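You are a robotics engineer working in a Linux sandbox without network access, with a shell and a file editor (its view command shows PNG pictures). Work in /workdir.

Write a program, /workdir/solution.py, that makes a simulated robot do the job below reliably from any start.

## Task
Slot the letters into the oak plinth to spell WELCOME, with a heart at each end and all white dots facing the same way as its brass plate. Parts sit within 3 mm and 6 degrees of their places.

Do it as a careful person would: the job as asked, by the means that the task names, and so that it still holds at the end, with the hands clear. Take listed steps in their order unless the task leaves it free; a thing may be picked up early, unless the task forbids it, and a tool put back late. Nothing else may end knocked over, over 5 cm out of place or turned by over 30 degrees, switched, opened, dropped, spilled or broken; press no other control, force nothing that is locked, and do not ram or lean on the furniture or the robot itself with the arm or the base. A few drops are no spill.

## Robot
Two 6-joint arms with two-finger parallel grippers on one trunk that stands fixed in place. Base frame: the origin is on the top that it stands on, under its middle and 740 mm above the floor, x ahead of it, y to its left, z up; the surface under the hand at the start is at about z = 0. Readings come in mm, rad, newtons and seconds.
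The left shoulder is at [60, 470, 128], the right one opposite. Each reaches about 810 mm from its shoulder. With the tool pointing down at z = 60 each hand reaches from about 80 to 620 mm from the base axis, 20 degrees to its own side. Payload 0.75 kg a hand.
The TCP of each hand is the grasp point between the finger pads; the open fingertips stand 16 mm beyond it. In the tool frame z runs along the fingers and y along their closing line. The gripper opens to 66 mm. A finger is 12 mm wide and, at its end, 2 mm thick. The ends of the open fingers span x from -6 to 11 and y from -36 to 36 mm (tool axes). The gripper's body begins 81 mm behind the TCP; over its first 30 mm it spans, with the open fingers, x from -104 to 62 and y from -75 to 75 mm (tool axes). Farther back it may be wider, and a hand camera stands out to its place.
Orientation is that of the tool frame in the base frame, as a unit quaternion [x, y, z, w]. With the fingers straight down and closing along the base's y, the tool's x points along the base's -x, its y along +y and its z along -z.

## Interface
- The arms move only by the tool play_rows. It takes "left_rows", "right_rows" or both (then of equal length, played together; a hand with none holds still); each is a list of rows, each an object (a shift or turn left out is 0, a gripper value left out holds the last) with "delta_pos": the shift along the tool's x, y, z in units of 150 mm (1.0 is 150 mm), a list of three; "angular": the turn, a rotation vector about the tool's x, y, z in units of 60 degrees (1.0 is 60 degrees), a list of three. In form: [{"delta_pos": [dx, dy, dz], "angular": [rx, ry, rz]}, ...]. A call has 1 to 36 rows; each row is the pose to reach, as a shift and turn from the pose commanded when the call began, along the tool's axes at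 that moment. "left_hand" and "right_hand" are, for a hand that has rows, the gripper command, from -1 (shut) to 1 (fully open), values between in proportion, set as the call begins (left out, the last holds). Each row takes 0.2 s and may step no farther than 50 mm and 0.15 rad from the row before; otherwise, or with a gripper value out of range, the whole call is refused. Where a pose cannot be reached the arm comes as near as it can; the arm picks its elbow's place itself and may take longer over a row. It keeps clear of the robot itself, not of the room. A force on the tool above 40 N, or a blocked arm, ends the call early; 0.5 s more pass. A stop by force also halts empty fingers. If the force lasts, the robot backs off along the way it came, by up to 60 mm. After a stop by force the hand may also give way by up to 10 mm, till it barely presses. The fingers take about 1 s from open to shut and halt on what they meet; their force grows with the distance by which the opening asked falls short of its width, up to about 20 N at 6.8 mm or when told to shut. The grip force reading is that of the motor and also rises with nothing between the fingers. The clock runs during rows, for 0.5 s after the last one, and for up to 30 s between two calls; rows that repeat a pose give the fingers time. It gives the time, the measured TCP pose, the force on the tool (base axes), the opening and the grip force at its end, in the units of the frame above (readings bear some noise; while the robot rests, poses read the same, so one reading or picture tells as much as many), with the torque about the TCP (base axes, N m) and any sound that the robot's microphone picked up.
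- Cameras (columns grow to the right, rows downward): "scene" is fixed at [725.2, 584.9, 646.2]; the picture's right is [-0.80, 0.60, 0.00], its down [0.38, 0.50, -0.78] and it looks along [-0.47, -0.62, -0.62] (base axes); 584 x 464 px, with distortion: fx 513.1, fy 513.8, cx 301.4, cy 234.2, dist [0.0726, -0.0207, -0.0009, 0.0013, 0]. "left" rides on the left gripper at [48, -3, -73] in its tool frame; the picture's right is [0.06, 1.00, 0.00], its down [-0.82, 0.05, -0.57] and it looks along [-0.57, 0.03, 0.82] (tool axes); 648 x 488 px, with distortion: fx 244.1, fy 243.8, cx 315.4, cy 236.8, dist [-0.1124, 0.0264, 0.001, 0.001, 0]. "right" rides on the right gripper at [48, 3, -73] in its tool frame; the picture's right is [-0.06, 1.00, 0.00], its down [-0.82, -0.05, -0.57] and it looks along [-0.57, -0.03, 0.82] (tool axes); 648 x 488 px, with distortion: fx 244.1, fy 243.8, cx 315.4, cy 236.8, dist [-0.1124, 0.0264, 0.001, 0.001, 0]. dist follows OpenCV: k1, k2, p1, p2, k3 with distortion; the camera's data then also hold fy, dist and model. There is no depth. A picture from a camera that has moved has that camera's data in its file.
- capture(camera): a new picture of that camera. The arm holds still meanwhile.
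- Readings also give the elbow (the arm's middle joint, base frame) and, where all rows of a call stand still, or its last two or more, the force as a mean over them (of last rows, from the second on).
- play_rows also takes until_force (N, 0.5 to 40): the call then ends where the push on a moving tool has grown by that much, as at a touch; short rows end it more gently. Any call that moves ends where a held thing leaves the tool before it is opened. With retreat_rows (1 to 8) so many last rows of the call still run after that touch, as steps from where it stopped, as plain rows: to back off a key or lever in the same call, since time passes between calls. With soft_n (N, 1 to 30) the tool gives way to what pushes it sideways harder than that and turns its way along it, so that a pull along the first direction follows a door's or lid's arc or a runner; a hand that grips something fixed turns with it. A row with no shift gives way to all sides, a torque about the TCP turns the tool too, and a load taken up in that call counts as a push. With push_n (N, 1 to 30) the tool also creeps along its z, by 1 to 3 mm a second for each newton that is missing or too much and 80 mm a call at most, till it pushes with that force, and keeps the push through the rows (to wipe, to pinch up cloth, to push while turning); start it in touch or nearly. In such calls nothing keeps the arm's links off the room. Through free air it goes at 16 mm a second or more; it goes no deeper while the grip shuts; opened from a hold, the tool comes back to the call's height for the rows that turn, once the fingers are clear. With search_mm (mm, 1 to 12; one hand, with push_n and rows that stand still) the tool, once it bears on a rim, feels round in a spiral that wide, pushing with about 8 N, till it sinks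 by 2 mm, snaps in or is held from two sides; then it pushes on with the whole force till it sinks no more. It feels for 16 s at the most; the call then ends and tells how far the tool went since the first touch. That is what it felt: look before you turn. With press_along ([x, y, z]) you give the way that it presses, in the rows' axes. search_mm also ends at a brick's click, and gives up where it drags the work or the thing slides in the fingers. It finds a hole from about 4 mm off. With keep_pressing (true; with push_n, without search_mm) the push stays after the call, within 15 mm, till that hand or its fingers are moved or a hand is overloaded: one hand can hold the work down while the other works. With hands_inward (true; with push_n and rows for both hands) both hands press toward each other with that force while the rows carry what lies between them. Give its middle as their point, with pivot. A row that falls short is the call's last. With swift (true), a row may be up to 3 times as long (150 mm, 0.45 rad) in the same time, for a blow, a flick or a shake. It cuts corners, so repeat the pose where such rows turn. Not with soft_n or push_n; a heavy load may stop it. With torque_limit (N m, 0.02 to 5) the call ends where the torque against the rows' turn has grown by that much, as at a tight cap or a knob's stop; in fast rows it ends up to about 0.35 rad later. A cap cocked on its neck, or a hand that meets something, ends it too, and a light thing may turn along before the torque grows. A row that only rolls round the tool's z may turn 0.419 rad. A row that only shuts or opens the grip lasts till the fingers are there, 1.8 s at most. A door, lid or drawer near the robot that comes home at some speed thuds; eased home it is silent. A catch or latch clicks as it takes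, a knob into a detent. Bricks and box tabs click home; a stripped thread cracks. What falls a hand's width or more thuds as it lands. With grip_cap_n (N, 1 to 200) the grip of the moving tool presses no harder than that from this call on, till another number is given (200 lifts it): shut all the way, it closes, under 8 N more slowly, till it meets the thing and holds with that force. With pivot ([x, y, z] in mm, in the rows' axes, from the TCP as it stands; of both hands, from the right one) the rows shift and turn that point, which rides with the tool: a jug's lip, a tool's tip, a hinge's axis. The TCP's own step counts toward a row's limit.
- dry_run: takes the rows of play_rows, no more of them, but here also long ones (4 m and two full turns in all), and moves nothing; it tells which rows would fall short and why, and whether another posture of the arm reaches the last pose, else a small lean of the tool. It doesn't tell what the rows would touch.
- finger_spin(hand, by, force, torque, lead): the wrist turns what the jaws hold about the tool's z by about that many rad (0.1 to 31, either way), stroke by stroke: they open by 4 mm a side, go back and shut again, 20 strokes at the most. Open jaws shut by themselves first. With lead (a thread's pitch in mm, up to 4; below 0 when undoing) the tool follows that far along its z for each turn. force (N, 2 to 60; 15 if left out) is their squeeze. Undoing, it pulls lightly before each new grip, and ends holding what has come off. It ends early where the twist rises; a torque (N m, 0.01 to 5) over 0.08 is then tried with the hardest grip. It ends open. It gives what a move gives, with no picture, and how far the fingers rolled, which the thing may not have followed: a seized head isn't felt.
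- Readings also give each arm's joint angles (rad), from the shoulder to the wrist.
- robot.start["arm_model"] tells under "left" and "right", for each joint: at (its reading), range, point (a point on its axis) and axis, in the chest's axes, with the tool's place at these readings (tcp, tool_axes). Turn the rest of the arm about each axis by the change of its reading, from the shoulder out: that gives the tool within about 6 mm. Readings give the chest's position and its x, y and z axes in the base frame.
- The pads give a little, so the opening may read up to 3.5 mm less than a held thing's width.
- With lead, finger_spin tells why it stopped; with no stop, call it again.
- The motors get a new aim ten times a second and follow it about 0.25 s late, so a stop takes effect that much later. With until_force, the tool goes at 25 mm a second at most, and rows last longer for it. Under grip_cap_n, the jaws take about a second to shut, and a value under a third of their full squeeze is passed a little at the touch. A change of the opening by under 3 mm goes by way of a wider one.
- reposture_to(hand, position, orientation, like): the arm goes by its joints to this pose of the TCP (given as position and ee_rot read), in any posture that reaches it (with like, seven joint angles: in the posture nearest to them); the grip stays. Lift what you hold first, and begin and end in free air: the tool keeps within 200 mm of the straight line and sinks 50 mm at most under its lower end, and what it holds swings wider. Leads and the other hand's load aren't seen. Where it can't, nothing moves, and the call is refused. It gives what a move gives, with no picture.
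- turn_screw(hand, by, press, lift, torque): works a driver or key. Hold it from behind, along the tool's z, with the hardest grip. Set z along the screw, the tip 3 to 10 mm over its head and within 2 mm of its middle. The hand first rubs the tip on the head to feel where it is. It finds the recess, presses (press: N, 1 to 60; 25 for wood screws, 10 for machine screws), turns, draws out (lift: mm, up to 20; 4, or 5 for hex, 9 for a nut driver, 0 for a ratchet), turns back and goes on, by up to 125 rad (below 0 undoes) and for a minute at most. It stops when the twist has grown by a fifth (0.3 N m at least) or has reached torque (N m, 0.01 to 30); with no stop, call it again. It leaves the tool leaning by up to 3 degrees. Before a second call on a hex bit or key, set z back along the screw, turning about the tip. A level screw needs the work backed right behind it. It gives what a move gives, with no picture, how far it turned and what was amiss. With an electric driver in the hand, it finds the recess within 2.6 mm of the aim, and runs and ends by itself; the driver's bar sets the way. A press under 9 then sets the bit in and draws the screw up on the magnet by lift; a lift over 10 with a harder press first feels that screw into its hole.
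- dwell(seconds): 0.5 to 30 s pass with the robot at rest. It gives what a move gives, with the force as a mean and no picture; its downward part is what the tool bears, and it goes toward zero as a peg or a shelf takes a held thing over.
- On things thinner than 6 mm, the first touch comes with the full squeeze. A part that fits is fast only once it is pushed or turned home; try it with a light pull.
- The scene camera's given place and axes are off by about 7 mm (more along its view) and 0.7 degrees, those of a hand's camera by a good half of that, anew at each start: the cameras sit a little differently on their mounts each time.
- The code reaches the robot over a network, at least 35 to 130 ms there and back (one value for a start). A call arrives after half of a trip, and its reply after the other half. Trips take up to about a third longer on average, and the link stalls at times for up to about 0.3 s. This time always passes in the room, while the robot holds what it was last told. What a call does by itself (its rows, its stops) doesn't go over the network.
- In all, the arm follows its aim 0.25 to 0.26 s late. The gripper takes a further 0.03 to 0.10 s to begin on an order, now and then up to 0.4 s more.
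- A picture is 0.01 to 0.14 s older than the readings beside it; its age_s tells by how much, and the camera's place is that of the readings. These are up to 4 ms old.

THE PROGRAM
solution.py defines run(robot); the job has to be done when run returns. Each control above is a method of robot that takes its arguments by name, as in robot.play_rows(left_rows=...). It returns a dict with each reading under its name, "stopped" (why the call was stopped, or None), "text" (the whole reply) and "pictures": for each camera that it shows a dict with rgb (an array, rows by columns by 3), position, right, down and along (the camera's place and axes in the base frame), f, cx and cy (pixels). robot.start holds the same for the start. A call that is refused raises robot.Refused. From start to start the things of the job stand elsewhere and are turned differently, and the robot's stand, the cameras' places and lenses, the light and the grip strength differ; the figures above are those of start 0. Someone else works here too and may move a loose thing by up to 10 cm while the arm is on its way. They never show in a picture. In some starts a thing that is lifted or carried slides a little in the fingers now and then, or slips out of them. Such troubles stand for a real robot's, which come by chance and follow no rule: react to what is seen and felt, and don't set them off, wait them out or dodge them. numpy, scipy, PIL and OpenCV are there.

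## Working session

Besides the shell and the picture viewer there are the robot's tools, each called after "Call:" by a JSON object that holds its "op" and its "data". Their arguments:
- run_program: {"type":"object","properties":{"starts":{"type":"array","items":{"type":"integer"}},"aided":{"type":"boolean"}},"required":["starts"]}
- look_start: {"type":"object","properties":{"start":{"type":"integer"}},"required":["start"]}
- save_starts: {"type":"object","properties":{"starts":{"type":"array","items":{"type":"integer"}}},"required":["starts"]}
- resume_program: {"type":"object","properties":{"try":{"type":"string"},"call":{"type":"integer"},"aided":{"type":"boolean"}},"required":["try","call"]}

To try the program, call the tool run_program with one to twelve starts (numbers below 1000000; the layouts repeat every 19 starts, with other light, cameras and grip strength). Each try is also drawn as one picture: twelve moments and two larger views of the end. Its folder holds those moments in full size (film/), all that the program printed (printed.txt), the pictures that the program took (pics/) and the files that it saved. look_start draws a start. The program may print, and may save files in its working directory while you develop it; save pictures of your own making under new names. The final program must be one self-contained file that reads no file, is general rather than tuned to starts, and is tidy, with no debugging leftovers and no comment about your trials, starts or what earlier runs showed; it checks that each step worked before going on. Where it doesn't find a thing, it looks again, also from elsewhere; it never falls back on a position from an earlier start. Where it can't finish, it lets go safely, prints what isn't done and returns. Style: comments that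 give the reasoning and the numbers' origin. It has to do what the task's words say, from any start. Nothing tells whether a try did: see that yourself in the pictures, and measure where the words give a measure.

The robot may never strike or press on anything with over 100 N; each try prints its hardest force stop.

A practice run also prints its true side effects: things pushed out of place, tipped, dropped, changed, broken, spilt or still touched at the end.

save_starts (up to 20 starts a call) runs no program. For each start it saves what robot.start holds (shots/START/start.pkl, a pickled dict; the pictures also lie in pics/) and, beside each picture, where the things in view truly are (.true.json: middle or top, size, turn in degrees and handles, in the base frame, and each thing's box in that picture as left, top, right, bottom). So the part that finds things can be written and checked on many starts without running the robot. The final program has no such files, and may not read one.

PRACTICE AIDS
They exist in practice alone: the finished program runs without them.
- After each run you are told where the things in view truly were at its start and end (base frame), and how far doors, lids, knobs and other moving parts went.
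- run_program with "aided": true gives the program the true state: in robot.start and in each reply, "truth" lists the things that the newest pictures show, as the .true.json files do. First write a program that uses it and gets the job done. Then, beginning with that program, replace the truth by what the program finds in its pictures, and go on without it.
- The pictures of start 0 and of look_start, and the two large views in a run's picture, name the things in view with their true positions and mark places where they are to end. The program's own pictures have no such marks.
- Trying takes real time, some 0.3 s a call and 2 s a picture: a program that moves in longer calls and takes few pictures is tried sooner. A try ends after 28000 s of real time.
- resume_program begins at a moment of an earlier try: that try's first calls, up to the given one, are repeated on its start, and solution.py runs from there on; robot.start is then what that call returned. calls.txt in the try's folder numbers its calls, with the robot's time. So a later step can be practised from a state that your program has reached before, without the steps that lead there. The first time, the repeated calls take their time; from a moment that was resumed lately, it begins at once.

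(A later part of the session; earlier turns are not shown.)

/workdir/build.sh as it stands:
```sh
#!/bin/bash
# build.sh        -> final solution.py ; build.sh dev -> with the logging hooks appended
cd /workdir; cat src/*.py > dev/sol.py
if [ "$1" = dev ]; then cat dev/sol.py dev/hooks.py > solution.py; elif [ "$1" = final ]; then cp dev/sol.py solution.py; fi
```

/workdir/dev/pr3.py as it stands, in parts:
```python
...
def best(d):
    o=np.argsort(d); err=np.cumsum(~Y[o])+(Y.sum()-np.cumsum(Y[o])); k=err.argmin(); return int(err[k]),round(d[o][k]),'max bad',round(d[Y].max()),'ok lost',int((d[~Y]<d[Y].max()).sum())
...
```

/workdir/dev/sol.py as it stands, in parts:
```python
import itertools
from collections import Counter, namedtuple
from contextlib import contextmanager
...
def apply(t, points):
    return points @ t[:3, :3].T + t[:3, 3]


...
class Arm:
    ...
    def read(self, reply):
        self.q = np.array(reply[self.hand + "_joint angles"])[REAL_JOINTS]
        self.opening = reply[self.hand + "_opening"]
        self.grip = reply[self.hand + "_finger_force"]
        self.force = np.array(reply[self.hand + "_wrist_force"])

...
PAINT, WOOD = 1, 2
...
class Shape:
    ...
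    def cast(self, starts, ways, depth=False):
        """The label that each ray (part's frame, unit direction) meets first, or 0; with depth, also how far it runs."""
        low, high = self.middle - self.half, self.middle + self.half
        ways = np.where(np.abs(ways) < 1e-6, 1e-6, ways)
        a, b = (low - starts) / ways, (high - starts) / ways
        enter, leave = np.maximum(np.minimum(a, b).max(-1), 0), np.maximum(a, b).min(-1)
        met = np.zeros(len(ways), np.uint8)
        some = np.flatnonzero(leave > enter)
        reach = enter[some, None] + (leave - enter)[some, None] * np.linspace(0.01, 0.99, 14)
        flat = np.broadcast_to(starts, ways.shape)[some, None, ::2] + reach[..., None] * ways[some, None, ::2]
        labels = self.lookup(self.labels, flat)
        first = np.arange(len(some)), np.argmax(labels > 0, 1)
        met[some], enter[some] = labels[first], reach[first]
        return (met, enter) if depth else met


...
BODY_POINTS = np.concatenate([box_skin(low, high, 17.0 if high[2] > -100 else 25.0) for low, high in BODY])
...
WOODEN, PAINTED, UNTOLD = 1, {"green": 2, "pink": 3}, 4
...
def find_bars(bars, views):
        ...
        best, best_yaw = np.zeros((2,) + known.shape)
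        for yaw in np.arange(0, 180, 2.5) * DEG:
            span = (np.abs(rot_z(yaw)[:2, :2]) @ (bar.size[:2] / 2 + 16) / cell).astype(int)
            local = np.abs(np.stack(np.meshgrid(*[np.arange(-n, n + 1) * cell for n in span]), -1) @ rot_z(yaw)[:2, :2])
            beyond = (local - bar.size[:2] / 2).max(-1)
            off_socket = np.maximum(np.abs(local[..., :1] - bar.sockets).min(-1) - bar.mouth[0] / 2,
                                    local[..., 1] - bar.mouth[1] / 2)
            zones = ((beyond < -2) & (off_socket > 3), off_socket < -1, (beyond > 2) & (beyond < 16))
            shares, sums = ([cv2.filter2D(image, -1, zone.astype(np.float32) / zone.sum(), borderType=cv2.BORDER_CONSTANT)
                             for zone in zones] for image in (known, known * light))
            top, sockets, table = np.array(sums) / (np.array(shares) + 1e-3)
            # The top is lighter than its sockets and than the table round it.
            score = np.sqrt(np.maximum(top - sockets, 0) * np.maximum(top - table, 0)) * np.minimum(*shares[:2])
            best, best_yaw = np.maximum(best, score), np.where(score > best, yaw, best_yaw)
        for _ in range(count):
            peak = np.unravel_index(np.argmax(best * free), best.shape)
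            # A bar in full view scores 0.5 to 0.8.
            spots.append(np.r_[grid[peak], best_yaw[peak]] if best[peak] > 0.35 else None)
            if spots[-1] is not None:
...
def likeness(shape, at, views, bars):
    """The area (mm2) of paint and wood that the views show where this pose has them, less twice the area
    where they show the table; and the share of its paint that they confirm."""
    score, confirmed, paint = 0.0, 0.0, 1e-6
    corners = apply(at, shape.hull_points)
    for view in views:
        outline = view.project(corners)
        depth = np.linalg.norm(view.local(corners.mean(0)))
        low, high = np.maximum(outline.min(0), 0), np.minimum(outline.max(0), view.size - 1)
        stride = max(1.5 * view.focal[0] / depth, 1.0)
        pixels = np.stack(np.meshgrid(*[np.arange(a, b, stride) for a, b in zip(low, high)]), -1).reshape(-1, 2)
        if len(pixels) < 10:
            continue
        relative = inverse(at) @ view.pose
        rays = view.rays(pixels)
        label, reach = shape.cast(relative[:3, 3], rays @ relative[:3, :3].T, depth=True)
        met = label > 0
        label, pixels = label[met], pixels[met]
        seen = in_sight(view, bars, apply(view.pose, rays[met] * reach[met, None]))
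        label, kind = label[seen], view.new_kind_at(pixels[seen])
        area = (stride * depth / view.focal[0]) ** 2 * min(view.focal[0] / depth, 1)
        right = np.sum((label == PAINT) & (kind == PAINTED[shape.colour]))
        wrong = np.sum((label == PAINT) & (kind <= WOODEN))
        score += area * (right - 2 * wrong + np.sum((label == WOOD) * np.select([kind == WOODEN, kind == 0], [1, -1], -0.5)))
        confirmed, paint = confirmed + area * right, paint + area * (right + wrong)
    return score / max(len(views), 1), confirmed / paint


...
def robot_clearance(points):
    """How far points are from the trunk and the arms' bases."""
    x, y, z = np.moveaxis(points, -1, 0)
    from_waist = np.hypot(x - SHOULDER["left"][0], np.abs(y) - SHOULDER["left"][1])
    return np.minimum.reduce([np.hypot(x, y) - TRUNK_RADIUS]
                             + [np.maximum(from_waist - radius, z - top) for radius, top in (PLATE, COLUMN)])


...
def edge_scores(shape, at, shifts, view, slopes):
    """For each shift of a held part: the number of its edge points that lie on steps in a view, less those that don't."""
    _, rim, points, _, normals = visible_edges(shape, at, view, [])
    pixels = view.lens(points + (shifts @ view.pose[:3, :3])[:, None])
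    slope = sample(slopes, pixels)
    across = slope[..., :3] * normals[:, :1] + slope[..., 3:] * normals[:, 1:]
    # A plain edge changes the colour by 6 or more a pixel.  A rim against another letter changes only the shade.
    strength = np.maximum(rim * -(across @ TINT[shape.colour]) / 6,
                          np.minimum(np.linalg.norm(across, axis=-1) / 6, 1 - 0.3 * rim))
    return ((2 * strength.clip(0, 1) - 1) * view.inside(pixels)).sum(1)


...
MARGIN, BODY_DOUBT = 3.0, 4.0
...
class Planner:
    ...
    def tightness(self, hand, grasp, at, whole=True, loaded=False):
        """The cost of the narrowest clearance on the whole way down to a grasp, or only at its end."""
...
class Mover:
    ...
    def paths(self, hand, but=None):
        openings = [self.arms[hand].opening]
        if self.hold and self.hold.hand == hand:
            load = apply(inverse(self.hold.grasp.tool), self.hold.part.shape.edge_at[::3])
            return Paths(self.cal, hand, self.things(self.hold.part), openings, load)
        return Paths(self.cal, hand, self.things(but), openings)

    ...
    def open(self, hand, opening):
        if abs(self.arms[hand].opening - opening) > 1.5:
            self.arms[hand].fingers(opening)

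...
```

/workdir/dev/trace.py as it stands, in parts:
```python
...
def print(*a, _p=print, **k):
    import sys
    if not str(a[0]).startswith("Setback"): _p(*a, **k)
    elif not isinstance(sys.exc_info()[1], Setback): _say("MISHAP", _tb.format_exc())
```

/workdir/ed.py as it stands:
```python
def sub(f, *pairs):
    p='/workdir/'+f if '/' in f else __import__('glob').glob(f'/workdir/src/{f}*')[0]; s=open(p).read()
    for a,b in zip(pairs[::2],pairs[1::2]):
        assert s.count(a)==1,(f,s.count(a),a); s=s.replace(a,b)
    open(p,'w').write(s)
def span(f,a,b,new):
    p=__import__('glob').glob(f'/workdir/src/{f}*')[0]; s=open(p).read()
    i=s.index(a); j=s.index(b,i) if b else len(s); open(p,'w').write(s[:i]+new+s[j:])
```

```bash
cd /workdir; cat src/75_paths.py src/80_plan.py src/84_mover.py
```

```text
# ---------------------------------------------------------------------------
# Paths.  The hand comes to every place from straight above, and crosses the
# table only at a height where nothing stands.
# ---------------------------------------------------------------------------

# The tallest thing is a letter in the plinth, at 95 mm.
CRUISE = 122.0
# The first stretch above a place must be exactly upright, to clear a socket.
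STRAIGHT = 30.0
# The least room left round the fingers, and how much more the gripper's body gets, as it is known less well.
MARGIN, BODY_DOUBT = 3.0, 4.0


class Paths:
    """Paths for one hand among obstacles.  A load is given as points in the tool's frame."""

    def __init__(self, cal, hand, things, openings, load=np.zeros((0, 3))):
        self.cal, self.hand = cal, hand
        self.obstacles = Obstacles(things)
        self.fingers, self.load = np.concatenate([finger_points(opening) for opening in openings]), load

    def room(self, q):
        """The clearance of fingers and arm."""
        tool = self.cal.tool(self.hand, q)
        return min(self.obstacles.clearance(apply(tool, self.fingers)),
                   self.obstacles.arm_clearance(self.hand, q, tool) - BODY_DOUBT)

    def load_room(self, q):
        points = apply(self.cal.tool(self.hand, q), self.load)
        return self.obstacles.clearance(points) if len(points) else np.inf

    def lowest(self, q):
        return apply(self.cal.tool(self.hand, q), np.r_[self.fingers, BODY_POINTS, self.load])[:, 2].min()

    def ascent(self, q, height=CRUISE):
        """From q straight up to that height, and the length of the straight part.

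        Where the arm is too short for that, it goes on by its shoulder alone.
        """
        rises = np.arange(0, height - self.lowest(q) + 10, 10.0)
        tools = np.array([shifted(self.cal.tool(self.hand, q), UP * rise) for rise in rises[1:]]).reshape(-1, 4, 4)
        upward = self.cal.joints(self.hand, tools)
        path = [q] + list(upward[np.cumsum(strain(upward)) < np.inf])
        straight = 10.0 * (len(path) - 1) if len(path) < len(rises) else np.inf
        while self.lowest(path[-1]) < height and len(path) < len(rises) + 4:
            path.append(path[-1] - [0, 0.02, 0, 0, 0, 0])
        return path, straight

    def shaft_room(self, q, loaded, upright=STRAIGHT):
        """The least clearance on the way up from q; the load counts once it is out of its socket."""
        path, straight = self.ascent(q)
        if straight < upright:
            return -np.inf
        return min([self.room(q) for q in path[::2]] + [self.load_room(q) for q in path[2::2] if loaded])

    def route(self, start, goal):
        """Three paths: up, across and down; or None."""
        for height, by in ((CRUISE, []), (CRUISE + 50, []), (CRUISE, [PARK]), (CRUISE + 110, [])):
            up, down = self.ascent(start, height)[0], self.ascent(goal, height)[0][::-1]
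            across = subdivide(self.hand, [up[-1]] + by + [down[0]], 25.0)
            rooms = [min(self.room(q), self.load_room(q), self.lowest(q) - CRUISE + 25) for q in across]
            # Close to the trunk or to its own base the arm may stay as close as it is at the ends.
            if min(rooms) > min(12, rooms[0] - 2, rooms[-1] - 2):
                return up[1:], by + down[:1], down[1:]
        return None


# ---------------------------------------------------------------------------
# Planning how a part gets to its socket.  An option is (cost, hand, grasp).
# ---------------------------------------------------------------------------

Step = namedtuple("Step", "cost hand grasp opening to seats socket", defaults=[None])


def leaning(tools):
    """The cost of the tool's lean, 1 at 35 degrees; infinite where the gripper would touch the table."""
    lean = np.arccos(np.clip(-tools[..., 2, 2], -1, 1))
    heights = tools[..., 2, :3] @ OUTPOSTS.T + tools[..., 2, 3:]
    clear = np.all(heights > MARGIN + np.array([0, 0, BODY_DOUBT, BODY_DOUBT]), -1) & (lean < 80 * DEG)
    return np.where(clear, (lean / (35 * DEG)) ** 2, np.inf)


class Planner:
    """Finds the next step for a part.

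    The step goes to the seat if one grasp serves at both ends.  Otherwise the part is stood on
    the table, where the other hand or another grasp can take it on.  If even that can't be
    done, it is laid down where it can be stood up from.
    """

    # What a further step is worth in the costs of grasps.
    DETOUR = 4.0

    def __init__(self, cal, arms, others, part, finger_gap, failures=()):
        """failures: the steps that have gone wrong with this part."""
        self.cal, self.arms, self.others, self.part, self.shape = cal, arms, others, part, part.shape
        self.finger_gap, self.failures = finger_gap, failures

    def next_step(self, seat, held=None, regrasp=False):
        """held: the hand and the grasp, if the part is in a hand already; regrasp: that grasp shall not seat it."""
        grasps, upright = GRASPS[self.shape.name], self.shape.rests[0]
        source = None if held else self.part.pose
        picks = [(0.0, *held)] if held else self.options(source, grasps)
        steps = [None if regrasp else self.direct(picks, source, seat)]
        if not steps[0] or steps[0].cost > 2 * self.DETOUR:
            seatings = self.options(seat, [grasp for grasp in grasps if grasp.by_faces])
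            steps.append(self.relay(picks, source, upright, seatings, seat))
        if not any(steps):
            standings = [(grasp.cost / 2 + leaning(grasp.tool), hand, grasp) for grasp in grasps for hand in HANDS]
            steps = [self.relay(picks, source, rest, standings, None) for rest in self.shape.steady_rests]
        return min(filter(None, steps), key=lambda step: step.cost, default=None)

    def last_resort(self, hand, grasp):
        """A step that lets a held part down on a free spot just as it hangs under the upright tool."""
        hanging = pose(rot_y(np.pi)) @ inverse(grasp.tool)
        points = apply(hanging, self.shape.hull_points)
        hanging = shifted(hanging, -np.r_[points.mean(0)[:2], min(points[:, 2].min(), -FINGER[0, 0] - 2 * MARGIN)])
        return self.relay([(0.0, hand, grasp)], None, hanging, [(0.0, hand, grasp)], None)

    def drag(self):
        """A step that draws a lying part, which offers no grasp where it is, to where it has more room."""
        source, obstacles = self.part.pose, Obstacles(self.others)
        points = apply(source, self.shape.edge_at[::3])
        ends = []
        for way in (rot_z(yaw)[0] for yaw in np.arange(0, 360, 22.5) * DEG):
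            least = None
            for length in range(0, 101, 10):
                moved = points + length * way
                rooms = obstacles.box_clearance(moved).min(), fixed_clearance(moved + 150 * UP).min()
                least = np.minimum(rooms, 3) - 1 if least is None else least
                if np.any(rooms < least):
                    break
                end = shifted(source, length * way)
                tried = sum(gap(step.to, end)[0] < 25 for step in self.failures)
                if length >= 30:
                    ends.append((self.crowding(moved).max() + length / 100 + 2 * tried, end))
        options = sorted(self.options(source, touches(self.part)), key=lambda option: option[0])
        for _, end in sorted(ends, key=lambda end: end[0])[:12]:
            for cost, hand, grasp in options[:60]:
                if all(self.reach(hand, grasp, at) < np.inf and self.tightness(hand, grasp, at) < np.inf
                       for at in (end, between(source, end, 0.5), source)):
                    return self.step(cost, hand, grasp, end, False)
        return None

    def step(self, cost, hand, grasp, to, seats):
        return Step(cost, hand, grasp, grasp.opening(self.finger_gap), to, seats)

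    def reach(self, hand, grasp, poses):
        """The cost, obstacles aside, of a grasp at a pose of the part or at each of an array of poses."""
        tools = poses @ grasp.tool
        return grasp.cost / 2 + leaning(tools) + sum(strain(self.cal.joints(hand, pose(at=UP * rise) @ tools)) / 2
                                                     for rise in (0, STRAIGHT))

    def tightness(self, hand, grasp, at, whole=True, loaded=False):
        """The cost of the narrowest clearance on the whole way down to a grasp, or only at its end."""
        load = apply(inverse(grasp.tool), self.shape.edge_at[::3])
        # Open fingers may straddle a neighbour that the shut ones would graze.
        paths = Paths(self.cal, hand, self.others, [grasp.opening(self.finger_gap), grasp.width], load)
        q = self.cal.joints(hand, at @ grasp.tool)
        room = paths.room(q)
        if whole and room > MARGIN:
            room = paths.shaft_room(q, loaded)
        if whole and room > MARGIN and robot_clearance(apply(at @ grasp.tool, np.r_[paths.fingers, BODY_POINTS])).min() < 50:
            # The question is put for a pose 5 mm lower, as no move ends just where it should.
            lower = self.cal.joints(hand, shifted(at @ grasp.tool, -5 * UP))
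            room *= strain(lower) < np.inf and self.arms[hand].may_follow(paths.ascent(lower)[0][::-1])
        return (max(10 - room, 0) / 5) ** 2 if room > MARGIN else np.inf

    def mistrust(self, hand, grasp):
        """The cost of coming from within 20 degrees of the way by which a step has failed."""
        return 2.0 * sum(step.hand == hand and step.grasp.tool[:3, 2] @ grasp.tool[:3, 2] > np.cos(20 * DEG)
                         for step in self.failures)

    def options(self, at, grasps):
        found = []
        for grasp in grasps:
            for hand in HANDS if leaning(at @ grasp.tool) < np.inf else ():
                cost = self.reach(hand, grasp, at) + self.mistrust(hand, grasp)
                if cost < np.inf:
                    found.append((cost + self.tightness(hand, grasp, at, whole=False), hand, grasp))
        return [option for option in found if option[0] < np.inf]

    def direct(self, picks, source, seat):
        best = None
        bounds = [(cost + self.reach(hand, grasp, seat), hand, grasp) for cost, hand, grasp in picks if grasp.by_faces]
        for cost, hand, grasp in sorted(bounds, key=lambda option: option[0]):
            if cost < (best.cost if best else np.inf):
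                cost += self.tightness(hand, grasp, seat, loaded=True)
            if cost < (best.cost if best else np.inf) and (source is None or self.tightness(hand, grasp, source) < np.inf):
                best = self.step(cost, hand, grasp, seat, True)
        return best

    def shortlist(self, options, rest, end, loaded):
        """Of the options that serve on a rest and at their other end, the cheapest for each lean and height."""
        kept = {}
        for cost, hand, grasp in sorted(options, key=lambda option: option[0]):
            kind = (hand, apply(grasp.tool, PAD)[2] // 20, *np.round(grasp.tool[:3, :3].ravel(), 2))
            if kind not in kept and cost + leaning(rest @ grasp.tool) < np.inf:
                if end is None or self.tightness(hand, grasp, end, loaded=loaded) < np.inf:
                    kept[kind] = (cost, hand, grasp)
        return list(kept.values())

    def elbow_room(self, spots):
        """How far spots on the table are from other things; a hand needs 50 mm more beside the robot."""
        return np.minimum(Obstacles(self.others).box_clearance(spots, 90.0), fixed_clearance(spots + 150 * UP) - 50)

    def crowding(self, spots, radius=0.0):
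        """The cost of leaving a part at spots.  The middle of the table is seen best and is within easy reach."""
        room = self.elbow_room(spots) - radius
        return (np.maximum(45 - room, 0) / 25) ** 2 + (np.linalg.norm(spots - [280, 0, 0], axis=1) / 450) ** 2

    def free_poses(self, rest):
        """Poses on the table with room round them, and their costs."""
        spots = np.array([(x, y, 0.0) for x in range(140, 561, 30) for y in range(-510, 511, 30)])
        radius = np.linalg.norm(apply(rest, self.shape.hull_points)[:, :2], axis=1).max()
        spots = spots[self.elbow_room(spots) > radius + 8]
        yaws = np.arange(0, 360, 15) * DEG
        poses = np.array([pose(rot_z(yaw), spot) for spot in spots for yaw in yaws]).reshape(-1, 4, 4)
        return poses @ rest, np.repeat(self.crowding(spots, radius), len(yaws))

    def relay(self, picks, source, rest, onward, seat):
        """A step to a pose on the table from which one of the onward options can take the part."""
        picks = self.shortlist(picks, rest, source, False)
        onward = self.shortlist(onward, rest, seat, True) if picks else []
        poses, crowding = self.free_poses(rest)
        if not (onward and len(poses)):
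            return None
        puts, takes = (np.transpose([cost + self.reach(hand, grasp, poses) for cost, hand, grasp in options])
                       for options in (picks, onward))
        bounds = self.DETOUR + crowding + puts.min(1) + takes.min(1)
        best = None
        for k in np.argsort(bounds)[:300]:
            if bounds[k] >= (best.cost - 0.5 if best else np.inf):
                break
            cost, (_, hand, grasp) = self.cheapest(picks, puts[k], poses[k])
            if cost < np.inf:
                cost += self.DETOUR + crowding[k] + self.cheapest(onward, takes[k], poses[k])[0]
            if cost < (best.cost if best else np.inf):
                best = self.step(cost, hand, grasp, poses[k], False)
        return best

    def cheapest(self, options, bounds, at):
        """Of the few options that look cheapest at a pose, the one that is so among the obstacles, and its cost."""
        least, best = np.inf, options[0]
        for k in np.argsort(bounds)[:8]:
            cost = bounds[k] + self.tightness(*options[k][1:], at) if bounds[k] < least - 0.3 else np.inf
            if cost < least:
                least, best = cost, options[k]
        return least, best


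# ---------------------------------------------------------------------------
# The robot at work: moving, looking, and handling the parts
# ---------------------------------------------------------------------------

# look: what fit_held made of the grasp when that was last known, to compare later pictures with.
Hold = namedtuple("Hold", "hand part grasp look", defaults=[None])


class Mover:
    """Moves one arm at a time among the known things; the other one waits at its own side."""

    def __init__(self, robot):
        self.robot = robot
        self.arms = {hand: Arm(robot, hand) for hand in HANDS}
        self.cal = Calibration(robot.start)
        self.parts = []
        self.hold = None
        self.working = None

    def things(self, but=None):
        return self.cal.bars + [part for part in self.parts if part is not but]

    def tool(self, hand):
        return self.cal.tool(hand, self.arms[hand].q)

    def paths(self, hand, but=None):
        openings = [self.arms[hand].opening]
        if self.hold and self.hold.hand == hand:
            load = apply(inverse(self.hold.grasp.tool), self.hold.part.shape.edge_at[::3])
            return Paths(self.cal, hand, self.things(self.hold.part), openings, load)
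        return Paths(self.cal, hand, self.things(but), openings)

    def travel(self, hand, goal):
        if self.working not in (None, hand):
            self.park(self.working)
        self.working = hand
        legs = self.paths(hand).route(self.arms[hand].q, goal)
        if not legs:
            raise NoWay(f"there is no clear way for the {hand} arm")
        # A call for each leg keeps the lagging arm from cutting the corners.
        for leg in legs:
            if leg:
                self.arms[hand].follow(leg)

    def park(self, hand):
        self.travel(hand, PARK)
        self.working = None

    def open(self, hand, opening):
        if abs(self.arms[hand].opening - opening) > 1.5:
            self.arms[hand].fingers(opening)

    def glide(self, hand, goal, step, learn=True):
        """Takes the tool along a straight line, by step (mm) a row."""
        start = self.tool(hand)
        shares = np.linspace(0, 1, int(gap(start, goal)[0] / 8) + 2)[1:]
        path = self.cal.joints(hand, np.array([between(start, goal, share) for share in shares]))
        if np.isnan(path).any():
            raise NoWay("the place is out of reach")
        self.arms[hand].follow(path, step, learn)

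    def wiggle(self, hand, goal):
        """Circles closely round a goal, which frees the joints from their friction so that a bevel can guide them."""
        turns = np.linspace(0, 1, 19)[1:]
        offsets = [2.5 * min(4 * turn, 1, 4 - 4 * turn) * rot_z(3 * np.pi * turn)[0] for turn in turns]
        self.arms[hand].follow(self.cal.joints(hand, np.array([shifted(goal, by) for by in offsets])), 6.0, learn=False)

    def shaft(self, hand, tool, but=None, short=0.0):
        """The way down from the cruising height towards a tool pose, ending so many mm short of it."""
        paths = self.paths(hand, but)
        q, end = self.cal.joints(hand, np.array([tool, shifted(tool, UP * short)]))
        # The plan has left some room to spare, as no grasp comes out just as planned.
        if not strain(q) < np.inf or np.isnan(end).any() or paths.shaft_room(q, True, STRAIGHT - 20) < MARGIN / 3:
            raise NoWay("the way down is not clear")
        return paths.ascent(end)[0][::-1]

    def settle(self, hand, goal, point):
        """Corrects the arm until a point of the tool's frame is where the goal has it."""
        def miss():
            return np.linalg.norm(apply(goal, point) - apply(self.tool(hand), point))

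        # A move ends within about 1.5 mm, and the bevel takes up 2.5 mm.
        for tolerance in (1.5, 2.0, 2.5, 3.0):
            if miss() < tolerance:
                return
            self.glide(hand, goal, 6.0)
        if miss() > 6:
            raise Setback("something is in the hand's way")

    def rise(self, hand, step=45.0):
        path = self.paths(hand).ascent(self.arms[hand].q)[0]
        if len(path) > 1:
            self.arms[hand].follow(path[1:], step)
```

```bash
cd /workdir; cat src/86_scout.py src/88_handler.py
```

```text
# Tool poses (x, y, z, yaw, tilt in degrees) from which the right hand's camera covers its half of the
# table from several sides, with the arm inside the table's edges.  The left hand mirrors them.
SURVEY = [(400, -250, 220, 90, 0), (180, -370, 180, 75, -15), (310, -490, 160, 105, 0), (480, -500, 200, 105, 0),
          (450, -220, 200, 135, -45), (250, 10, 220, 75, -30), (160, -270, 200, 15, 15), (400, -180, 200, 0, 0),
          (380, -410, 200, -90, 0), (390, -380, 160, 0, -45)]


def listed_tool(hand, x, y, z, yaw, tilt):
    """A pose that is listed for the right hand, for either hand."""
    return aimed_tool(MIRROR[hand] * yaw, tilt, (x, MIRROR[hand] * y, z))


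class Scout(Mover):
    """Finds the things and keeps track of them."""

    def __init__(self, robot):
        super().__init__(robot)
        self.bars = make_bars()
        self.plinth = self.bars[0]
        self.surveys = 0
        self.plate_found = False
        # In how many more pictures the bars may fail to show; below 0 they have to be found anew.
        self.trusted = 0

    def picture(self, camera):
        picture = self.robot.capture(camera=camera)["pictures"][camera]
        if camera == "scene":
            view = View(camera, picture)
        else:
            view = View(camera, picture, self.arms[camera].q)
            view.mask_fingers(self.cal.eye(camera), self.arms[camera].opening)
        self.cal.place(view)
        return view

    def align(self, view):
        """Brings a hand's picture into line with the bars; False if they don't show where they should."""
        if self.hold:
            self.hold.part.pose = self.tool(self.hold.hand) @ inverse(self.hold.grasp.tool)
        view.mask_parts(self.parts)
        with self.parts_riding():
            return self.cal.absorb(view)

    def look(self, hand):
        view = self.picture(hand)
        if not self.align(view):
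            self.trusted -= 1
            if self.trusted < 0:
                raise Setback("the plinth or a holder is no longer where it was")
        return view

    @contextmanager
    def parts_riding(self):
        """Meanwhile the parts that sit in a bar go where that bar goes."""
        riders = [(part, bar, inverse(bar.pose) @ part.pose) for bar in self.cal.bars for part in self.parts
                  if bar.holds(part)]
        yield
        for part, bar, at in riders:
            part.pose = bar.pose @ at

    def find_bars_again(self):
        """Finds the bars anew in the scene camera's picture, with the arms out of its way."""
        if self.working:
            self.park(self.working)
        view = self.picture("scene")
        with self.parts_riding():
            self.place_bars([view], 5.0)
            self.cal.tie(view, swing=False)
        # If they haven't moved after all, a shadow may go on hiding them from the next few pictures.
        self.trusted = 3

    def survey(self):
        """Looks over the whole table, and finds the calibration, the bars and the parts from that."""
        # Each further survey looks from a little elsewhere.
        shift, turn = [(0, 0), (30, 12), (15, -12)][self.surveys % 3]
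        self.surveys += 1
        for hand in HANDS:
            self.park(hand)
            self.open(hand, FULL_OPENING)
        views = [self.picture("scene")]
        for hand, (x, y, z, yaw, tilt) in itertools.product(HANDS, SURVEY):
            q = backward(hand, listed_tool(hand, x, y, z + shift, yaw + turn, tilt))
            if not turn or strain(q) < np.inf and Paths(self.cal, hand, [], [FULL_OPENING]).room(q) > 10:
                self.travel(hand, q)
                views.append(self.picture(hand))
        with self.parts_riding():
            self.calibrate(views)
        self.update_parts(views[1:])
        if not self.plate_found:
            self.find_plate(views)

    def calibrate(self, views):
        # The scene camera is the better known one at first; the hands' views are hung on what it shows.
        self.place_bars(views[:1], 25.0)
        tied = [view for view in views if self.cal.tie(view, swing=view is not views[0])]
        self.place_bars(tied or views, 5.0)
        if len(self.cal.bars) < len(self.bars):
            raise Setback("the plinth and the two holders were not all found")
        for view in views[1:]:
            view.mask_fingers(self.cal.eye(view.camera), view.opening)
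        self.cal.reopen()
        self.cal.commit(self.cal.fit(views, (6, 4, 3, 2)))

    def place_bars(self, views, doubt):
        """Puts the bars where the views show them.  Known ones stay the same way round, and the holders apart."""
        spots = find_bars(self.bars, views)

        def shifts(order):
            return sum(np.linalg.norm(bar.pose[:2, 3] - spot[:2]) for bar, spot in zip(self.bars, order)
                       if spot is not None and bar.pose is not None)

        for bar, spot in zip(self.bars, min(spots, [spots[0], spots[2], spots[1]], key=shifts)):
            if spot is not None:
                if bar.pose is not None:
                    spot[2] = heading(bar.pose) + wrap(2 * (spot[2] - heading(bar.pose))) / 2
                self.cal.put_bar(bar, spot, doubt)

    def update_parts(self, views):
        """Drops the parts that the views show to be gone, and adds those that are new in them."""
        self.parts = [part for part in self.parts if not any(self.gone(part, view) for view in views)]
        found = find_parts(views, self.cal.bars, self.parts)
        self.parts += found
        for part in found:
            for view in views:
                self.weigh_dots(part, view)

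    def weigh_dots(self, part, view):
        part.look_for_dots(view, self.cal.bars, [other for other in self.parts if other is not part])

    def viewpoint(self, target, azimuth, elevation, distance, swings):
        """The hand and joints that come nearest to seeing a target from that way and distance, or None."""
        turns = np.array([aimed_tool(yaw, tilt) for yaw in range(0, 360, 20) for tilt in (0, -20, 20, -40, 40, -55)])
        found = []
        for hand, swing, rise, farther in itertools.product(HANDS, swings, (0, -10, 12, 24), (1, 1.25)):
            way = rot_z(azimuth + swing * DEG) @ rot_y(-elevation - rise * DEG)[:, 0]
            tools = pose(at=target + farther * distance * way) @ turns @ pose(at=-self.cal.eye(hand)[:3, 3])
            x, y, z = (-way @ tools[:, :3, :3]).T
            ahead, aside = np.arctan2(-x, z) / DEG, np.abs(np.arcsin(y)) / DEG
            # The picture is clear up to 24 degrees towards the fingers, and farther on between them.
            shown = (ahead > 0) & (ahead < np.where(aside < 6, 42, 24)) & (aside < 32)
            high = (tools[:, 2, :3] @ OUTPOSTS.T + tools[:, 2, 3:]).min(1) > CRUISE - 5
            joints = self.cal.joints(hand, tools)
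            costs = (strain(joints) + (swing / 20) ** 2 + (rise / 12) ** 2 + 4 * (farther - 1) + (aside / 30) ** 2
                     + np.abs(joints - self.arms[hand].q).max(1) / 4 + (hand != self.working) / 2)
            found += [(costs[k], hand, joints[k]) for k in np.flatnonzero(shown & high & (costs < np.inf))]
        for _, hand, q in sorted(found, key=lambda option: option[0])[:200]:
            paths = Paths(self.cal, hand, self.things(), [FULL_OPENING])
            if paths.room(q) > 15 and paths.route(self.arms[hand].q, q):
                return hand, q
        return None

    def look_at(self, target, azimuth, elevation=45 * DEG, distance=235.0, swings=(0, -20, 20, -40, 40)):
        """A list with the view from about there; empty if no hand gets near it."""
        found = self.viewpoint(target, azimuth, elevation, distance, swings)
        if not found:
            return []
        hand, q = found
        self.travel(hand, q)
        self.open(hand, FULL_OPENING)
        return [self.look(hand)]

    def find_plate(self, views):
        """Turns the plinth's frame so that the plate is on its -y side."""
        plinth = self.plinth
        evidence = sum(plate_evidence(view, self.cal.bars, plinth, self.parts) for view in views)
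        for way in (-90, 90, -60, 120, -120, 60):
            if abs(evidence) > 1.5:
                break
            for view in self.look_at(plinth.pose[:3, 3] + 15 * UP, heading(plinth.pose) + way * DEG, 42 * DEG, 280.0):
                evidence += plate_evidence(view, self.cal.bars, plinth, self.parts)
        if evidence < 0:
            self.cal.put_bar(plinth, np.r_[plinth.pose[:2, 3], heading(plinth.pose) + np.pi], 0.0)
        self.plate_found = abs(evidence) > 0.3

    def find_dots(self, part):
        """Looks at a symmetric part's faces until it is plain which of them has the dots."""
        normal = part.pose[:3, 1] * (1 if part.pose[2, 1] > 0 else -1)
        for turn, elevation in ((0, 42), (180, 42), (25, 55), (205, 55)):
            if part.sure > 0.6:
                break
            elevation = max(elevation * DEG, min(np.arcsin(min(normal[2], 1)), 70 * DEG))
            for view in self.look_at(part.middle(), np.arctan2(normal[1], normal[0]) + turn * DEG, elevation):
                self.weigh_dots(part, view)

    def well_seen(self, part, view):
        return (np.linalg.norm(part.middle() - view.pose[:3, 3]) < 400
                and in_sight(view, self.cal.bars, apply(part.pose, part.shape.paint_points)).mean() > 0.7)

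    def gone(self, part, view):
        """Whether a view shows the table where a part's paint should be."""
        points = apply(part.pose, part.shape.paint_points)
        points = points[in_sight(view, self.cal.bars, points)]
        return self.well_seen(part, view) and np.mean(view.kind_at(view.project(points)) > WOODEN) < 0.5

    def look_round(self, spot):
        return [view for way in (0, 90, 180, 270) for view in self.look_at(spot, way * DEG, 58 * DEG, 270.0)]

    def search(self, spot):
        """Brings the list of parts round a spot up to date."""
        self.update_parts(self.look_round(np.r_[spot[:2], 20.0]))

    def remeasure(self, part):
        """Fits a part to views from all round, as a single view can't tell height from distance."""
        views = self.look_round(part.middle())
        at, share = fit_part(part.shape, part.pose, views, self.cal.bars, ANY_WAY, (8, 5, 3, 2))
        if share > 0.6:
            part.pose = at


# The tenon waits this high over its socket, or over the table, for the last picture.
HOVER = 8.0
# Where the right hand shows a part, and where it looks at one that the left shows (as in SURVEY): the
# camera is then 270 mm from the part's face, and the grippers are 70 mm apart.
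SHOW, WATCH = (300, -80, 200, 0, 0), (300, -78, 272, 90, -50)


class Handler(Scout):
    """Picks the parts up and puts them down."""

    def __init__(self, robot):
        super().__init__(robot)
        # Spots where a part was last known to be, and has to be sought.
        self.leads = []

    def forget(self, part):
        self.parts.remove(part)
        self.leads.append(part.middle())

    def lose(self, part, why):
        self.forget(part)
        raise Setback(f"the {part.shape.name} {why}")

    def check_parts(self, view):
        for part in self.parts:
            if self.gone(part, view):
                self.lose(part, "is no longer where it was")

    def locate(self, part, view, least=0.5):
        """Fits a part anew to a close view, which must show at least that share of its rim."""
        at, share = fit_part(part.shape, part.pose, [view], self.cal.bars, AT_REST, (8, 5, 3, 2))
        if share < least:
            self.lose(part, "doesn't look as expected")
        part.pose = at

    def pick(self, part, step):
        hand, grasp, arm = step.hand, step.grasp, self.arms[step.hand]
        self.open(hand, step.opening)
        self.travel(hand, self.shaft(hand, part.pose @ grasp.tool, part)[0])
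        view = self.look(hand)
        self.check_parts(view)
        self.locate(part, view)
        goal = part.pose @ grasp.tool
        arm.follow(self.shaft(hand, goal, part), 20.0)
        self.settle(hand, goal, PAD)
        arm.fingers(0.0)
        if not self.has_width(hand, grasp):
            arm.fingers(step.opening)
            self.lose(part, "is not between the fingers")
        for bar in self.cal.bars:
            self.cal.loosen(bar, 1.0 * bar.holds(part))
        self.hold = Hold(hand, part, grasp.as_closed(inverse(part.pose) @ self.tool(hand)))
        self.note_hold(self.look(hand))
        self.glide(hand, shifted(self.tool(hand), UP * STRAIGHT), 8.0)

    def has_width(self, hand, grasp):
        # The pads give by up to 3.5 mm.
        return -5 < self.arms[hand].opening - grasp.width < 2.5

    def note_hold(self, view):
        self.hold = self.hold._replace(look=fit_held(self.hold.part.shape, self.hold.grasp, [view], self.cal.bars))

    def check_hold(self):
        """Follows a small slide of the part in the fingers; a large one is a setback.

        The hand's own camera sees the part edge on, which tells a change better than the pose itself.
        """
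        hand, part, grasp, (before, share_before) = self.hold
        view = self.look(hand)
        now, share = fit_held(part.shape, grasp, [view], self.cal.bars)
        change = now.tool @ inverse(before.tool)
        ends = np.array([(0, 0, 0), apply(grasp.tool, PAD)])
        slide = np.linalg.norm(apply(change, ends) - ends, axis=1).max()
        # The fit itself wavers by under 1.8 mm.  One that has missed a large slide finds less of the rim.
        moved = slide > 1.8
        missed = share < (0.85 if moved else 0.75) * share_before
        if not self.has_width(hand, grasp) or missed or slide > 8 or gap(now.tool, before.tool)[1] > 6 * DEG:
            raise Setback(f"the {part.shape.name} has slid in the fingers")
        if moved:
            self.hold = Hold(hand, part, grasp.moved_to(change @ grasp.tool))
            self.note_hold(view)

    def measure_hold(self):
        """Shows the held part to the other hand's camera, and finds the grasp from both hands' pictures."""
        hand, part, grasp, _ = self.hold
        viewer = other(hand)
        self.travel(hand, self.cal.joints(hand, listed_tool(hand, *SHOW)))
        self.open(viewer, FULL_OPENING)
        self.arms[viewer].follow([self.cal.joints(viewer, listed_tool(viewer, *WATCH))])
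        views = [self.picture(hand), self.picture(viewer)]
        self.arms[viewer].follow([PARK])
        for view in views:
            self.align(view)
        self.hold = Hold(hand, part, seek_held(part.shape, grasp, views)[0])
        self.note_hold(views[0])

    def put(self, step):
        hand, part = self.hold[:2]
        arm = self.arms[hand]

        def place():
            # Each picture betters the plinth's pose.
            return self.plinth.seat(step.socket) if step.seats else step.to

        def above(height):
            return shifted(place(), UP * height) @ self.hold.grasp.tool

        def height():
            return (self.tool(hand) @ inverse(self.hold.grasp.tool))[2, 3] - place()[2, 3]

        rim = SOCKET_DEPTH if step.seats else 0.0
        self.travel(hand, self.shaft(hand, above(0), short=rim + HOVER)[0])
        self.check_hold()
        arm.follow(self.shaft(hand, above(0), short=rim + HOVER), 20.0)
        self.check_hold()
        self.glide(hand, above(rim + 3), 4.0)
        if step.seats:
            self.settle(hand, above(rim + 3), inverse(self.hold.grasp.tool)[:3, 3])
            # Should the tenon catch on the rim, the soft arm presses with about 1 N for each mm that it is held back.
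            self.glide(hand, above(rim - 9), 4.0, learn=False)
            if height() > rim - 5:
                self.wiggle(hand, above(rim - 9))
            if height() > rim - 5:
                arm.feel_for_hole()
            self.cal.loosen(self.plinth, 1.0)
        for _ in range(2):
            if height() > 1.0:
                self.glide(hand, shifted(self.tool(hand), -UP * min(height() + 1, 10)), 4.0, learn=False)
        self.check_hold()
        if height() > SOCKET_DEPTH / 2:
            raise Setback(f"the {part.shape.name} doesn't go down")
        part.pose, self.hold = place(), None
        arm.fingers(step.opening)
        self.rise(hand, 20.0)
        # On the table a part may rock onto another side, which lowers its share only a little.
        self.locate(part, self.look(hand), 0.5 if step.seats else 0.85)

    def drag(self, part, step):
        """Presses the shut fingertips on a lying part and draws it along.  It then has to be found anew."""
        hand, arm = step.hand, self.arms[step.hand]
        start, end = (at @ step.grasp.tool for at in (part.pose, step.to))
        self.open(hand, 0.0)
        path = self.shaft(hand, start, part)
        self.travel(hand, path[0])
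        arm.follow(path, 20.0)
        # 6 mm too deep makes about 6 N.
        track = np.array([shifted(between(start, end, share), -6 * UP) for share in np.linspace(0, 1, 12)])
        part.pose = step.to
        self.forget(part)
        arm.follow(self.cal.joints(hand, track), 5.0, learn=False)
        self.rise(hand, 20.0)
```

```bash
cd /workdir; cat src/90_job.py; awk 'length > 120 {print FILENAME": "FNR": "length}' src/*.py; python -c "import pyflakes" 
```

```text
# A fit to a picture that shows next to nothing may break down, which is a setback like any other.
MISHAPS = (Setback, ValueError, cv2.error)


class Job(Handler):
    """Decides what to do next, until the word stands."""

    # A job takes about 14 steps.
    MOST_TURNS, MOST_SURVEYS = 100, 5

    def __init__(self, robot):
        super().__init__(robot)
        # The step under way, and how often it has been tried with the present grasp.
        self.step, self.tries = None, 0
        self.failures = []
        # How many parts two surveys have failed to find.
        self.given_up = 0

    def seated(self, k):
        return next((part for part in self.parts if part.shape.name == WORD[k]
                     and np.all(np.array(gap(part.pose, self.plinth.seat(k))) < (3, 6 * DEG))), None)

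    def missing(self):
        return lacking(self.parts).total()

    def tasks(self):
        """The open sockets, the hardest to reach first, each with the part that is to go there."""
        done = [self.seated(k) for k in range(len(WORD))]
        pairs = []
        for name in sorted(set(WORD)):
            sockets = [k for k in range(len(WORD)) if WORD[k] == name and not done[k]]
            loose = [part for part in self.parts if part.shape.name == name and part not in done]
            pairs += min((list(zip(sockets, order)) for order in itertools.permutations(loose)),
                         key=lambda match: sum(gap(self.plinth.seat(k), part.pose)[0] ** 2 for k, part in match))
        return sorted(pairs, key=lambda pair: -min(np.linalg.norm(self.plinth.seat(pair[0])[:3, 3] - shoulder)
                                                   for shoulder in SHOULDER.values()))

    def planner(self, k, part, finger_gap):
        failures = [step for step in self.failures if step.socket == k]
        return Planner(self.cal, self.arms, self.things(part), part, finger_gap, failures)

    def plan(self, k, part):
        held = self.hold and (self.hold.hand, self.hold.grasp)
        for finger_gap in (WIDE_GAP, NARROW_GAP):
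            planner = self.planner(k, part, finger_gap)
            step = planner.next_step(self.plinth.seat(k), held, regrasp=bool(held) and self.tries >= 3)
            if step and not (held and self.tries >= 5):
                return step._replace(socket=k)
        step = held and planner.last_resort(*held)
        return step and step._replace(socket=k)

    def move_a_part(self):
        """Takes one part a step on; False if none can be taken."""
        tasks = self.tasks()
        while tasks:
            k, part = tasks.pop(0)
            if gap(part.pose, self.plinth.seat(k))[0] < 12:
                self.remeasure(part)
            self.find_dots(part)
            if self.seated(k):
                return True
            self.step, self.tries = self.plan(k, part), 0
            if self.step:
                self.pick(part, self.step)
                self.put(self.step)
                return True
            # Its neighbours may be in the way, so they come first.
            tasks.sort(key=lambda task: np.linalg.norm(task[1].middle() - part.middle()))
        return False

    def drag_a_part(self):
        """Draws a part that no hand can take out into the open; False if there is no such part or no way."""
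        for k, part in self.tasks():
            step = self.planner(k, part, NARROW_GAP).drag()
            if step:
                # Should the part stay where it is, the next try goes another way.
                self.failures.append(step._replace(socket=k))
                self.drag(part, step)
                return True
        return False

    def get_clear(self):
        """Gets the arms into free air after a setback."""
        for hand, arm in self.arms.items():
            if hand == self.working:
                self.rise(hand, 20.0)
                arm.sync()
            elif np.abs(arm.q - PARK).max() > 0.2:
                arm.sync()
                arm.follow([PARK])

    def recover(self, setback):
        """Gets clear, finds bars that have been moved, and puts down what is still in the hand."""
        self.get_clear()
        if self.trusted < 0:
            self.find_bars_again()
        if not self.hold:
            return
        hand, part, grasp, _ = self.hold
        if not self.has_width(hand, grasp):
            part.pose = self.tool(hand) @ inverse(grasp.tool)
            self.open(hand, FULL_OPENING)
            self.hold = None
            self.lose(part, "has slipped out")
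        self.tries += 1
        if not isinstance(setback, NoWay):
            self.measure_hold()
        self.step = self.plan(self.step.socket, part) or self.step
        self.put(self.step)

    def inspect(self):
        """Looks the finished word over from the side; False if a part then turns out not to be seated."""
        unseen = [self.seated(k) for k in (1, 4, 7, 0, 2, 3, 5, 6, 8)]
        while unseen:
            target = unseen[0]
            views = (self.look_at(target.middle(), heading(self.plinth.pose) - np.pi / 2, swings=(0, -20, 20))
                     or self.look_at(target.middle(), heading(self.plinth.pose) + np.pi / 2, swings=(0, -20, 20)))
            for view, part in itertools.product(views, list(unseen)):
                if self.well_seen(part, view):
                    self.locate(part, view)
                    self.weigh_dots(part, view)
                    unseen.remove(part)
            unseen = [part for part in unseen if part is not target]
        return not self.open_sockets()

    def advance(self):
        """Does the next thing; False when there is nothing more that can be done."""
        if self.leads:
            self.search(self.leads.pop())
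        elif self.missing() > self.given_up and self.surveys < self.MOST_SURVEYS:
            self.survey()
            self.given_up = self.missing() if self.surveys > 1 else 0
        elif self.move_a_part() or self.drag_a_part():
            pass
        elif not self.open_sockets():
            return not self.inspect()
        elif self.surveys < self.MOST_SURVEYS:
            self.survey()
        else:
            return False
        return True

    def open_sockets(self):
        return [k for k in range(len(WORD)) if not self.seated(k)]

    def work(self):
        for arm in self.arms.values():
            arm.sync()
        upset = None
        for _ in range(self.MOST_TURNS):
            try:
                if upset:
                    self.recover(upset)
                    upset = None
                elif not self.advance():
                    return
            except MISHAPS as setback:
                print(f"Setback: {setback}.")
                upset = setback
                if self.step:
                    self.failures.append(self.step)

    def let_go(self):
        """Lowers a part that is still held until it touches the table at a free spot, and opens the hand."""
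        hand, part, grasp, _ = self.hold
        step = self.planner(None, part, NARROW_GAP).last_resort(hand, grasp)
        goal = step.to @ grasp.tool if step else self.tool(hand)
        self.travel(hand, self.paths(hand).ascent(self.cal.joints(hand, goal))[0][-1])
        self.glide(hand, goal, 8.0)
        self.open(hand, FULL_OPENING)
        self.hold = None

    def finish(self):
        """Leaves the hands empty and clear, and tells what isn't done."""
        for _ in range(3):
            try:
                self.get_clear()
                if self.hold:
                    self.let_go()
                if self.working:
                    self.park(self.working)
                break
            except MISHAPS as setback:
                print(f"Setback: {setback}.")
        left = [f"{WORD[k]} (socket {k + 1})" for k in self.open_sockets()]
        print("Not done: " + ", ".join(left) + " not seated." if left else "Done: all nine parts are seated.")


def run(robot):
    job = Job(robot)
    job.work()
    job.finish()
src/30_shapes.py: 151: 121
src/50_map.py: 113: 122
src/65_parts.py: 138: 125
src/74_held.py: 19: 122
src/80_plan.py: 96: 125
src/80_plan.py: 122: 123Traceback (most recent call last):
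  File "<string>", line 1, in <module>
    import pyflakes
ModuleNotFoundError: No module named 'pyflakes'
```

```bash
cd /workdir; cat > /tmp/e.py <<'EOF'
from ed import *
sub('10', 'import itertools\n', '''"""Slots the letters and hearts into the plinth, so that it reads WELCOME from the side of its plate.

The hands' cameras first survey the table.  The edges of the plinth and of the two holders calibrate
arms and cameras, and the parts are found by fitting their outlines to the pictures.  Each part is
then carried to its socket, by way of the table where no single grasp serves at both ends.  Pictures
and the fingers' opening check every step; a part that has slid, fallen or been moved is measured or
sought anew.  A last look goes over the finished word.
"""

import itertools
''')
sub('30', '"""The label that each ray (part\'s frame, unit direction) meets first, or 0; with depth, also how far it runs."""',
 '"""The label that each ray (part\'s frame, unit direction) meets first, or 0; with depth, also how far off."""')
sub('50', '''            shares, sums = ([cv2.filter2D(image, -1, zone.astype(np.float32) / zone.sum(), borderType=cv2.BORDER_CONSTANT)
                             for zone in zones] for image in (known, known * light))
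''', '''            kernels = [zone.astype(np.float32) / zone.sum() for zone in zones]
            shares, sums = ([cv2.filter2D(image, -1, kernel, borderType=cv2.BORDER_CONSTANT) for kernel in kernels]
                            for image in (known, known * light))
''')
sub('65', '''        score += area * (right - 2 * wrong + np.sum((label == WOOD) * np.select([kind == WOODEN, kind == 0], [1, -1], -0.5)))
''', '''        wood = np.sum((label == WOOD) * np.select([kind == WOODEN, kind == 0], [1, -1], -0.5))
        score += area * (right - 2 * wrong + wood)
''')
sub('74', '"""For each shift of a held part: the number of its edge points that lie on steps in a view, less those that don\'t."""',
 '"""For each shift of a held part: how many of its edge points lie on steps in a view, less those that don\'t."""')
sub('80', '''        if whole and room > MARGIN and robot_clearance(apply(at @ grasp.tool, np.r_[paths.fingers, BODY_POINTS])).min() < 50:
''', '''        gripper = apply(at @ grasp.tool, np.r_[paths.fingers, BODY_POINTS])
        if whole and room > MARGIN and robot_clearance(gripper).min() < 50:
''',
'''            if cost < (best.cost if best else np.inf):
                cost += self.tightness(hand, grasp, seat, loaded=True)
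            if cost < (best.cost if best else np.inf) and (source is None or self.tightness(hand, grasp, source) < np.inf):
''', '''            least = best.cost if best else np.inf
            if cost < least:
                cost += self.tightness(hand, grasp, seat, loaded=True)
            if cost < least and (source is None or self.tightness(hand, grasp, source) < np.inf):
''')
EOF
PYTHONPATH=. python /tmp/e.py; ./build.sh; cat > /tmp/unused.py <<'EOF'
import ast, collections, re
src=open('/workdir/dev/sol.py').read()
t=ast.parse(src)
names=collections.Counter(); 
for n in ast.walk(t):
    if isinstance(n,ast.Name) and isinstance(n.ctx,ast.Load): names[n.id]+=1
    if isinstance(n,ast.Attribute) and isinstance(n.ctx,ast.Load): names[n.attr]+=1
for n in ast.walk(t):
    if isinstance(n,(ast.FunctionDef,ast.ClassDef)) and not names[n.name] and not n.name.startswith('__'): print('def',n.name,n.lineno)
    if isinstance(n,ast.Name) and isinstance(n.ctx,ast.Store) and not names[n.id] and n.id!='_': print('var',n.id,n.lineno)
    if isinstance(n,ast.Attribute) and isinstance(n.ctx,ast.Store) and not names[n.attr]: print('attr',n.attr,n.lineno)
    if isinstance(n,(ast.Import,ast.ImportFrom)):
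        for a in n.names:
            if not names[a.asname or a.name]: print('import',a.name)
for f in ast.walk(t):
    if isinstance(f,ast.FunctionDef):
        loads={n.id for n in ast.walk(f) if isinstance(n,ast.Name) and isinstance(n.ctx,ast.Load)}
        stores={n.id for n in ast.walk(f) if isinstance(n,ast.Name) and isinstance(n.ctx,ast.Store)}|{a.arg for a in f.args.args}
        for s in stores-loads-{'_','self'}: print('local',f.name,s,f.lineno)
# blank lines
lines=src.split('\n')
for i,l in enumerate(lines):
    if len(l)>120: print('long',i+1)
    if l.startswith(('def ','class ')) and not (lines[i-1]==lines[i-2]=='' or lines[i-1].startswith(('#','@'))): print('blank',i+1,l)
    if l=='' and i>2 and lines[i-1]==lines[i-2]=='' : print('three blanks',i+1)
    if l!=l.rstrip(): print('trail',i+1)
EOF
python /tmp/unused.py; grep -n -i -E "start[s ]|trial|run[s ]|earlier|debug|measured|fitted to" dev/sol.py | grep "#\|\"\"\""
```

```text
def run 2587
attr grip 224
attr force 225
attr foot_points 393
blank 185 class Setback(Exception):
blank 536 def sample(image, pixels, blend=cv2.INTER_LINEAR):
blank 727 class Bar:
blank 1093 def behind_bars(bars, eye, points):
201:    # Aim minus reading of a rising and of a falling joint (mrad), fitted to some hundred moves:
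326:# The outlines were measured on pictures rectified to the parts' faces.
492:# The gripper, in the tool's frame, as measured with the other hand's camera
728:    """A wooden bar with a row of sockets.  Its x runs along it; its origin is on the table."""
771:        # Seen at under 10 degrees, the top's edges run into one another.
853:    """The plinth, then the holders: size, number of sockets, their pitch and mouth, as measured."""
1302:    # Rays that run within 12 degrees of one another leave the depth open.
```

```bash
cd /workdir; grep -n "\.grip\b\|\.force\b\|foot_points" src/*.py dev/hooks.py dev/trace.py dev/*.py | grep -v "^dev/sol.py" | head -20; cat dev/hooks.py; ls dev/DROP 2>&1
```

```text
src/25_arm.py:44:        self.grip = reply[self.hand + "_finger_force"]
src/25_arm.py:45:        self.force = np.array(reply[self.hand + "_wrist_force"])
src/30_shapes.py:71:        self.foot_points = self.lift(self.grid(5.0, WOOD), [-5.5, 5.5])
dev/trace.py:43:    go(); a = w.arms[s.hand]; _say("  held", a.opening, a.grip, "off plan", _tw(inverse(s.grasp.tool) @ w.hold.grasp.tool))
dev/trace.py:89:    go(); _say("  WIGGLE", w.tool(hand)[:3, 3] - goal[:3, 3], "F", w.arms[hand].force)
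dev/trace.py:98:    go(); t = w.tool(hand); _say("    glide miss", t[:3, 3] - goal[:3, 3], "ang %.1f" % (gap(t, goal)[1] / DEG), "z %.1f" % t[2, 3], "F", w.arms[hand].force)
dev/trace.py:43:    go(); a = w.arms[s.hand]; _say("  held", a.opening, a.grip, "off plan", _tw(inverse(s.grasp.tool) @ w.hold.grasp.tool))
dev/trace.py:89:    go(); _say("  WIGGLE", w.tool(hand)[:3, 3] - goal[:3, 3], "F", w.arms[hand].force)
dev/trace.py:98:    go(); t = w.tool(hand); _say("    glide miss", t[:3, 3] - goal[:3, 3], "ang %.1f" % (gap(t, goal)[1] / DEG), "z %.1f" % t[2, 3], "F", w.arms[hand].force)


# ---- development only: record every call for replay, log the steps, keep states for resuming ----
import pickle as _pickle, time as _time, traceback as _tb, os as _os, functools as _ft
_LOG = open("log.txt", "w")
_REC = None
np.set_printoptions(linewidth=220, suppress=True, precision=1)


def _say(*a):
    print(f"[{len(_REC.log)}]", *a, file=_LOG, flush=True)


class _Recorder:
    def __init__(self, robot):
        self._robot, self.start, self.Refused, self.log = robot, robot.start, robot.Refused, []

    def __getattr__(self, name):
        def call(**kw):
            try:
                r = getattr(self._robot, name)(**kw)
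            except self.Refused as e:
                self.log.append((name, kw, e.args and str(e)))
                _say("REFUSED", name, e)
                raise
            keep = dict(r)
            keep["pictures"] = {c: {k: v for k, v in p.items() if k != "rgb"} for c, p in (r.get("pictures") or {}).items()}
            self.log.append((name, kw, keep))
            if r.get("stopped"):
                _say("STOPPED", r["stopped"])
            return r
        return call


exec(open("/workdir/dev/trace.py").read())
_run = run


def run(robot):
    global _REC
    _REC = rec = _Recorder(robot)
    t = _time.time()
    try:
        _run(rec)
    except Exception:
        _say("CRASH", _tb.format_exc())
        print("CRASH", _tb.format_exc()[-900:])
    _pickle.dump(dict(start=robot.start, log=rec.log, notes=_NOTES), open("rec.pkl", "wb"))
    _say("END real", round(_time.time() - t))
    0 and print("real", round(_time.time() - t), "cpu", round(_time.process_time()), "calls", len(rec.log))
ls: cannot access 'dev/DROP': No such file or directory
```

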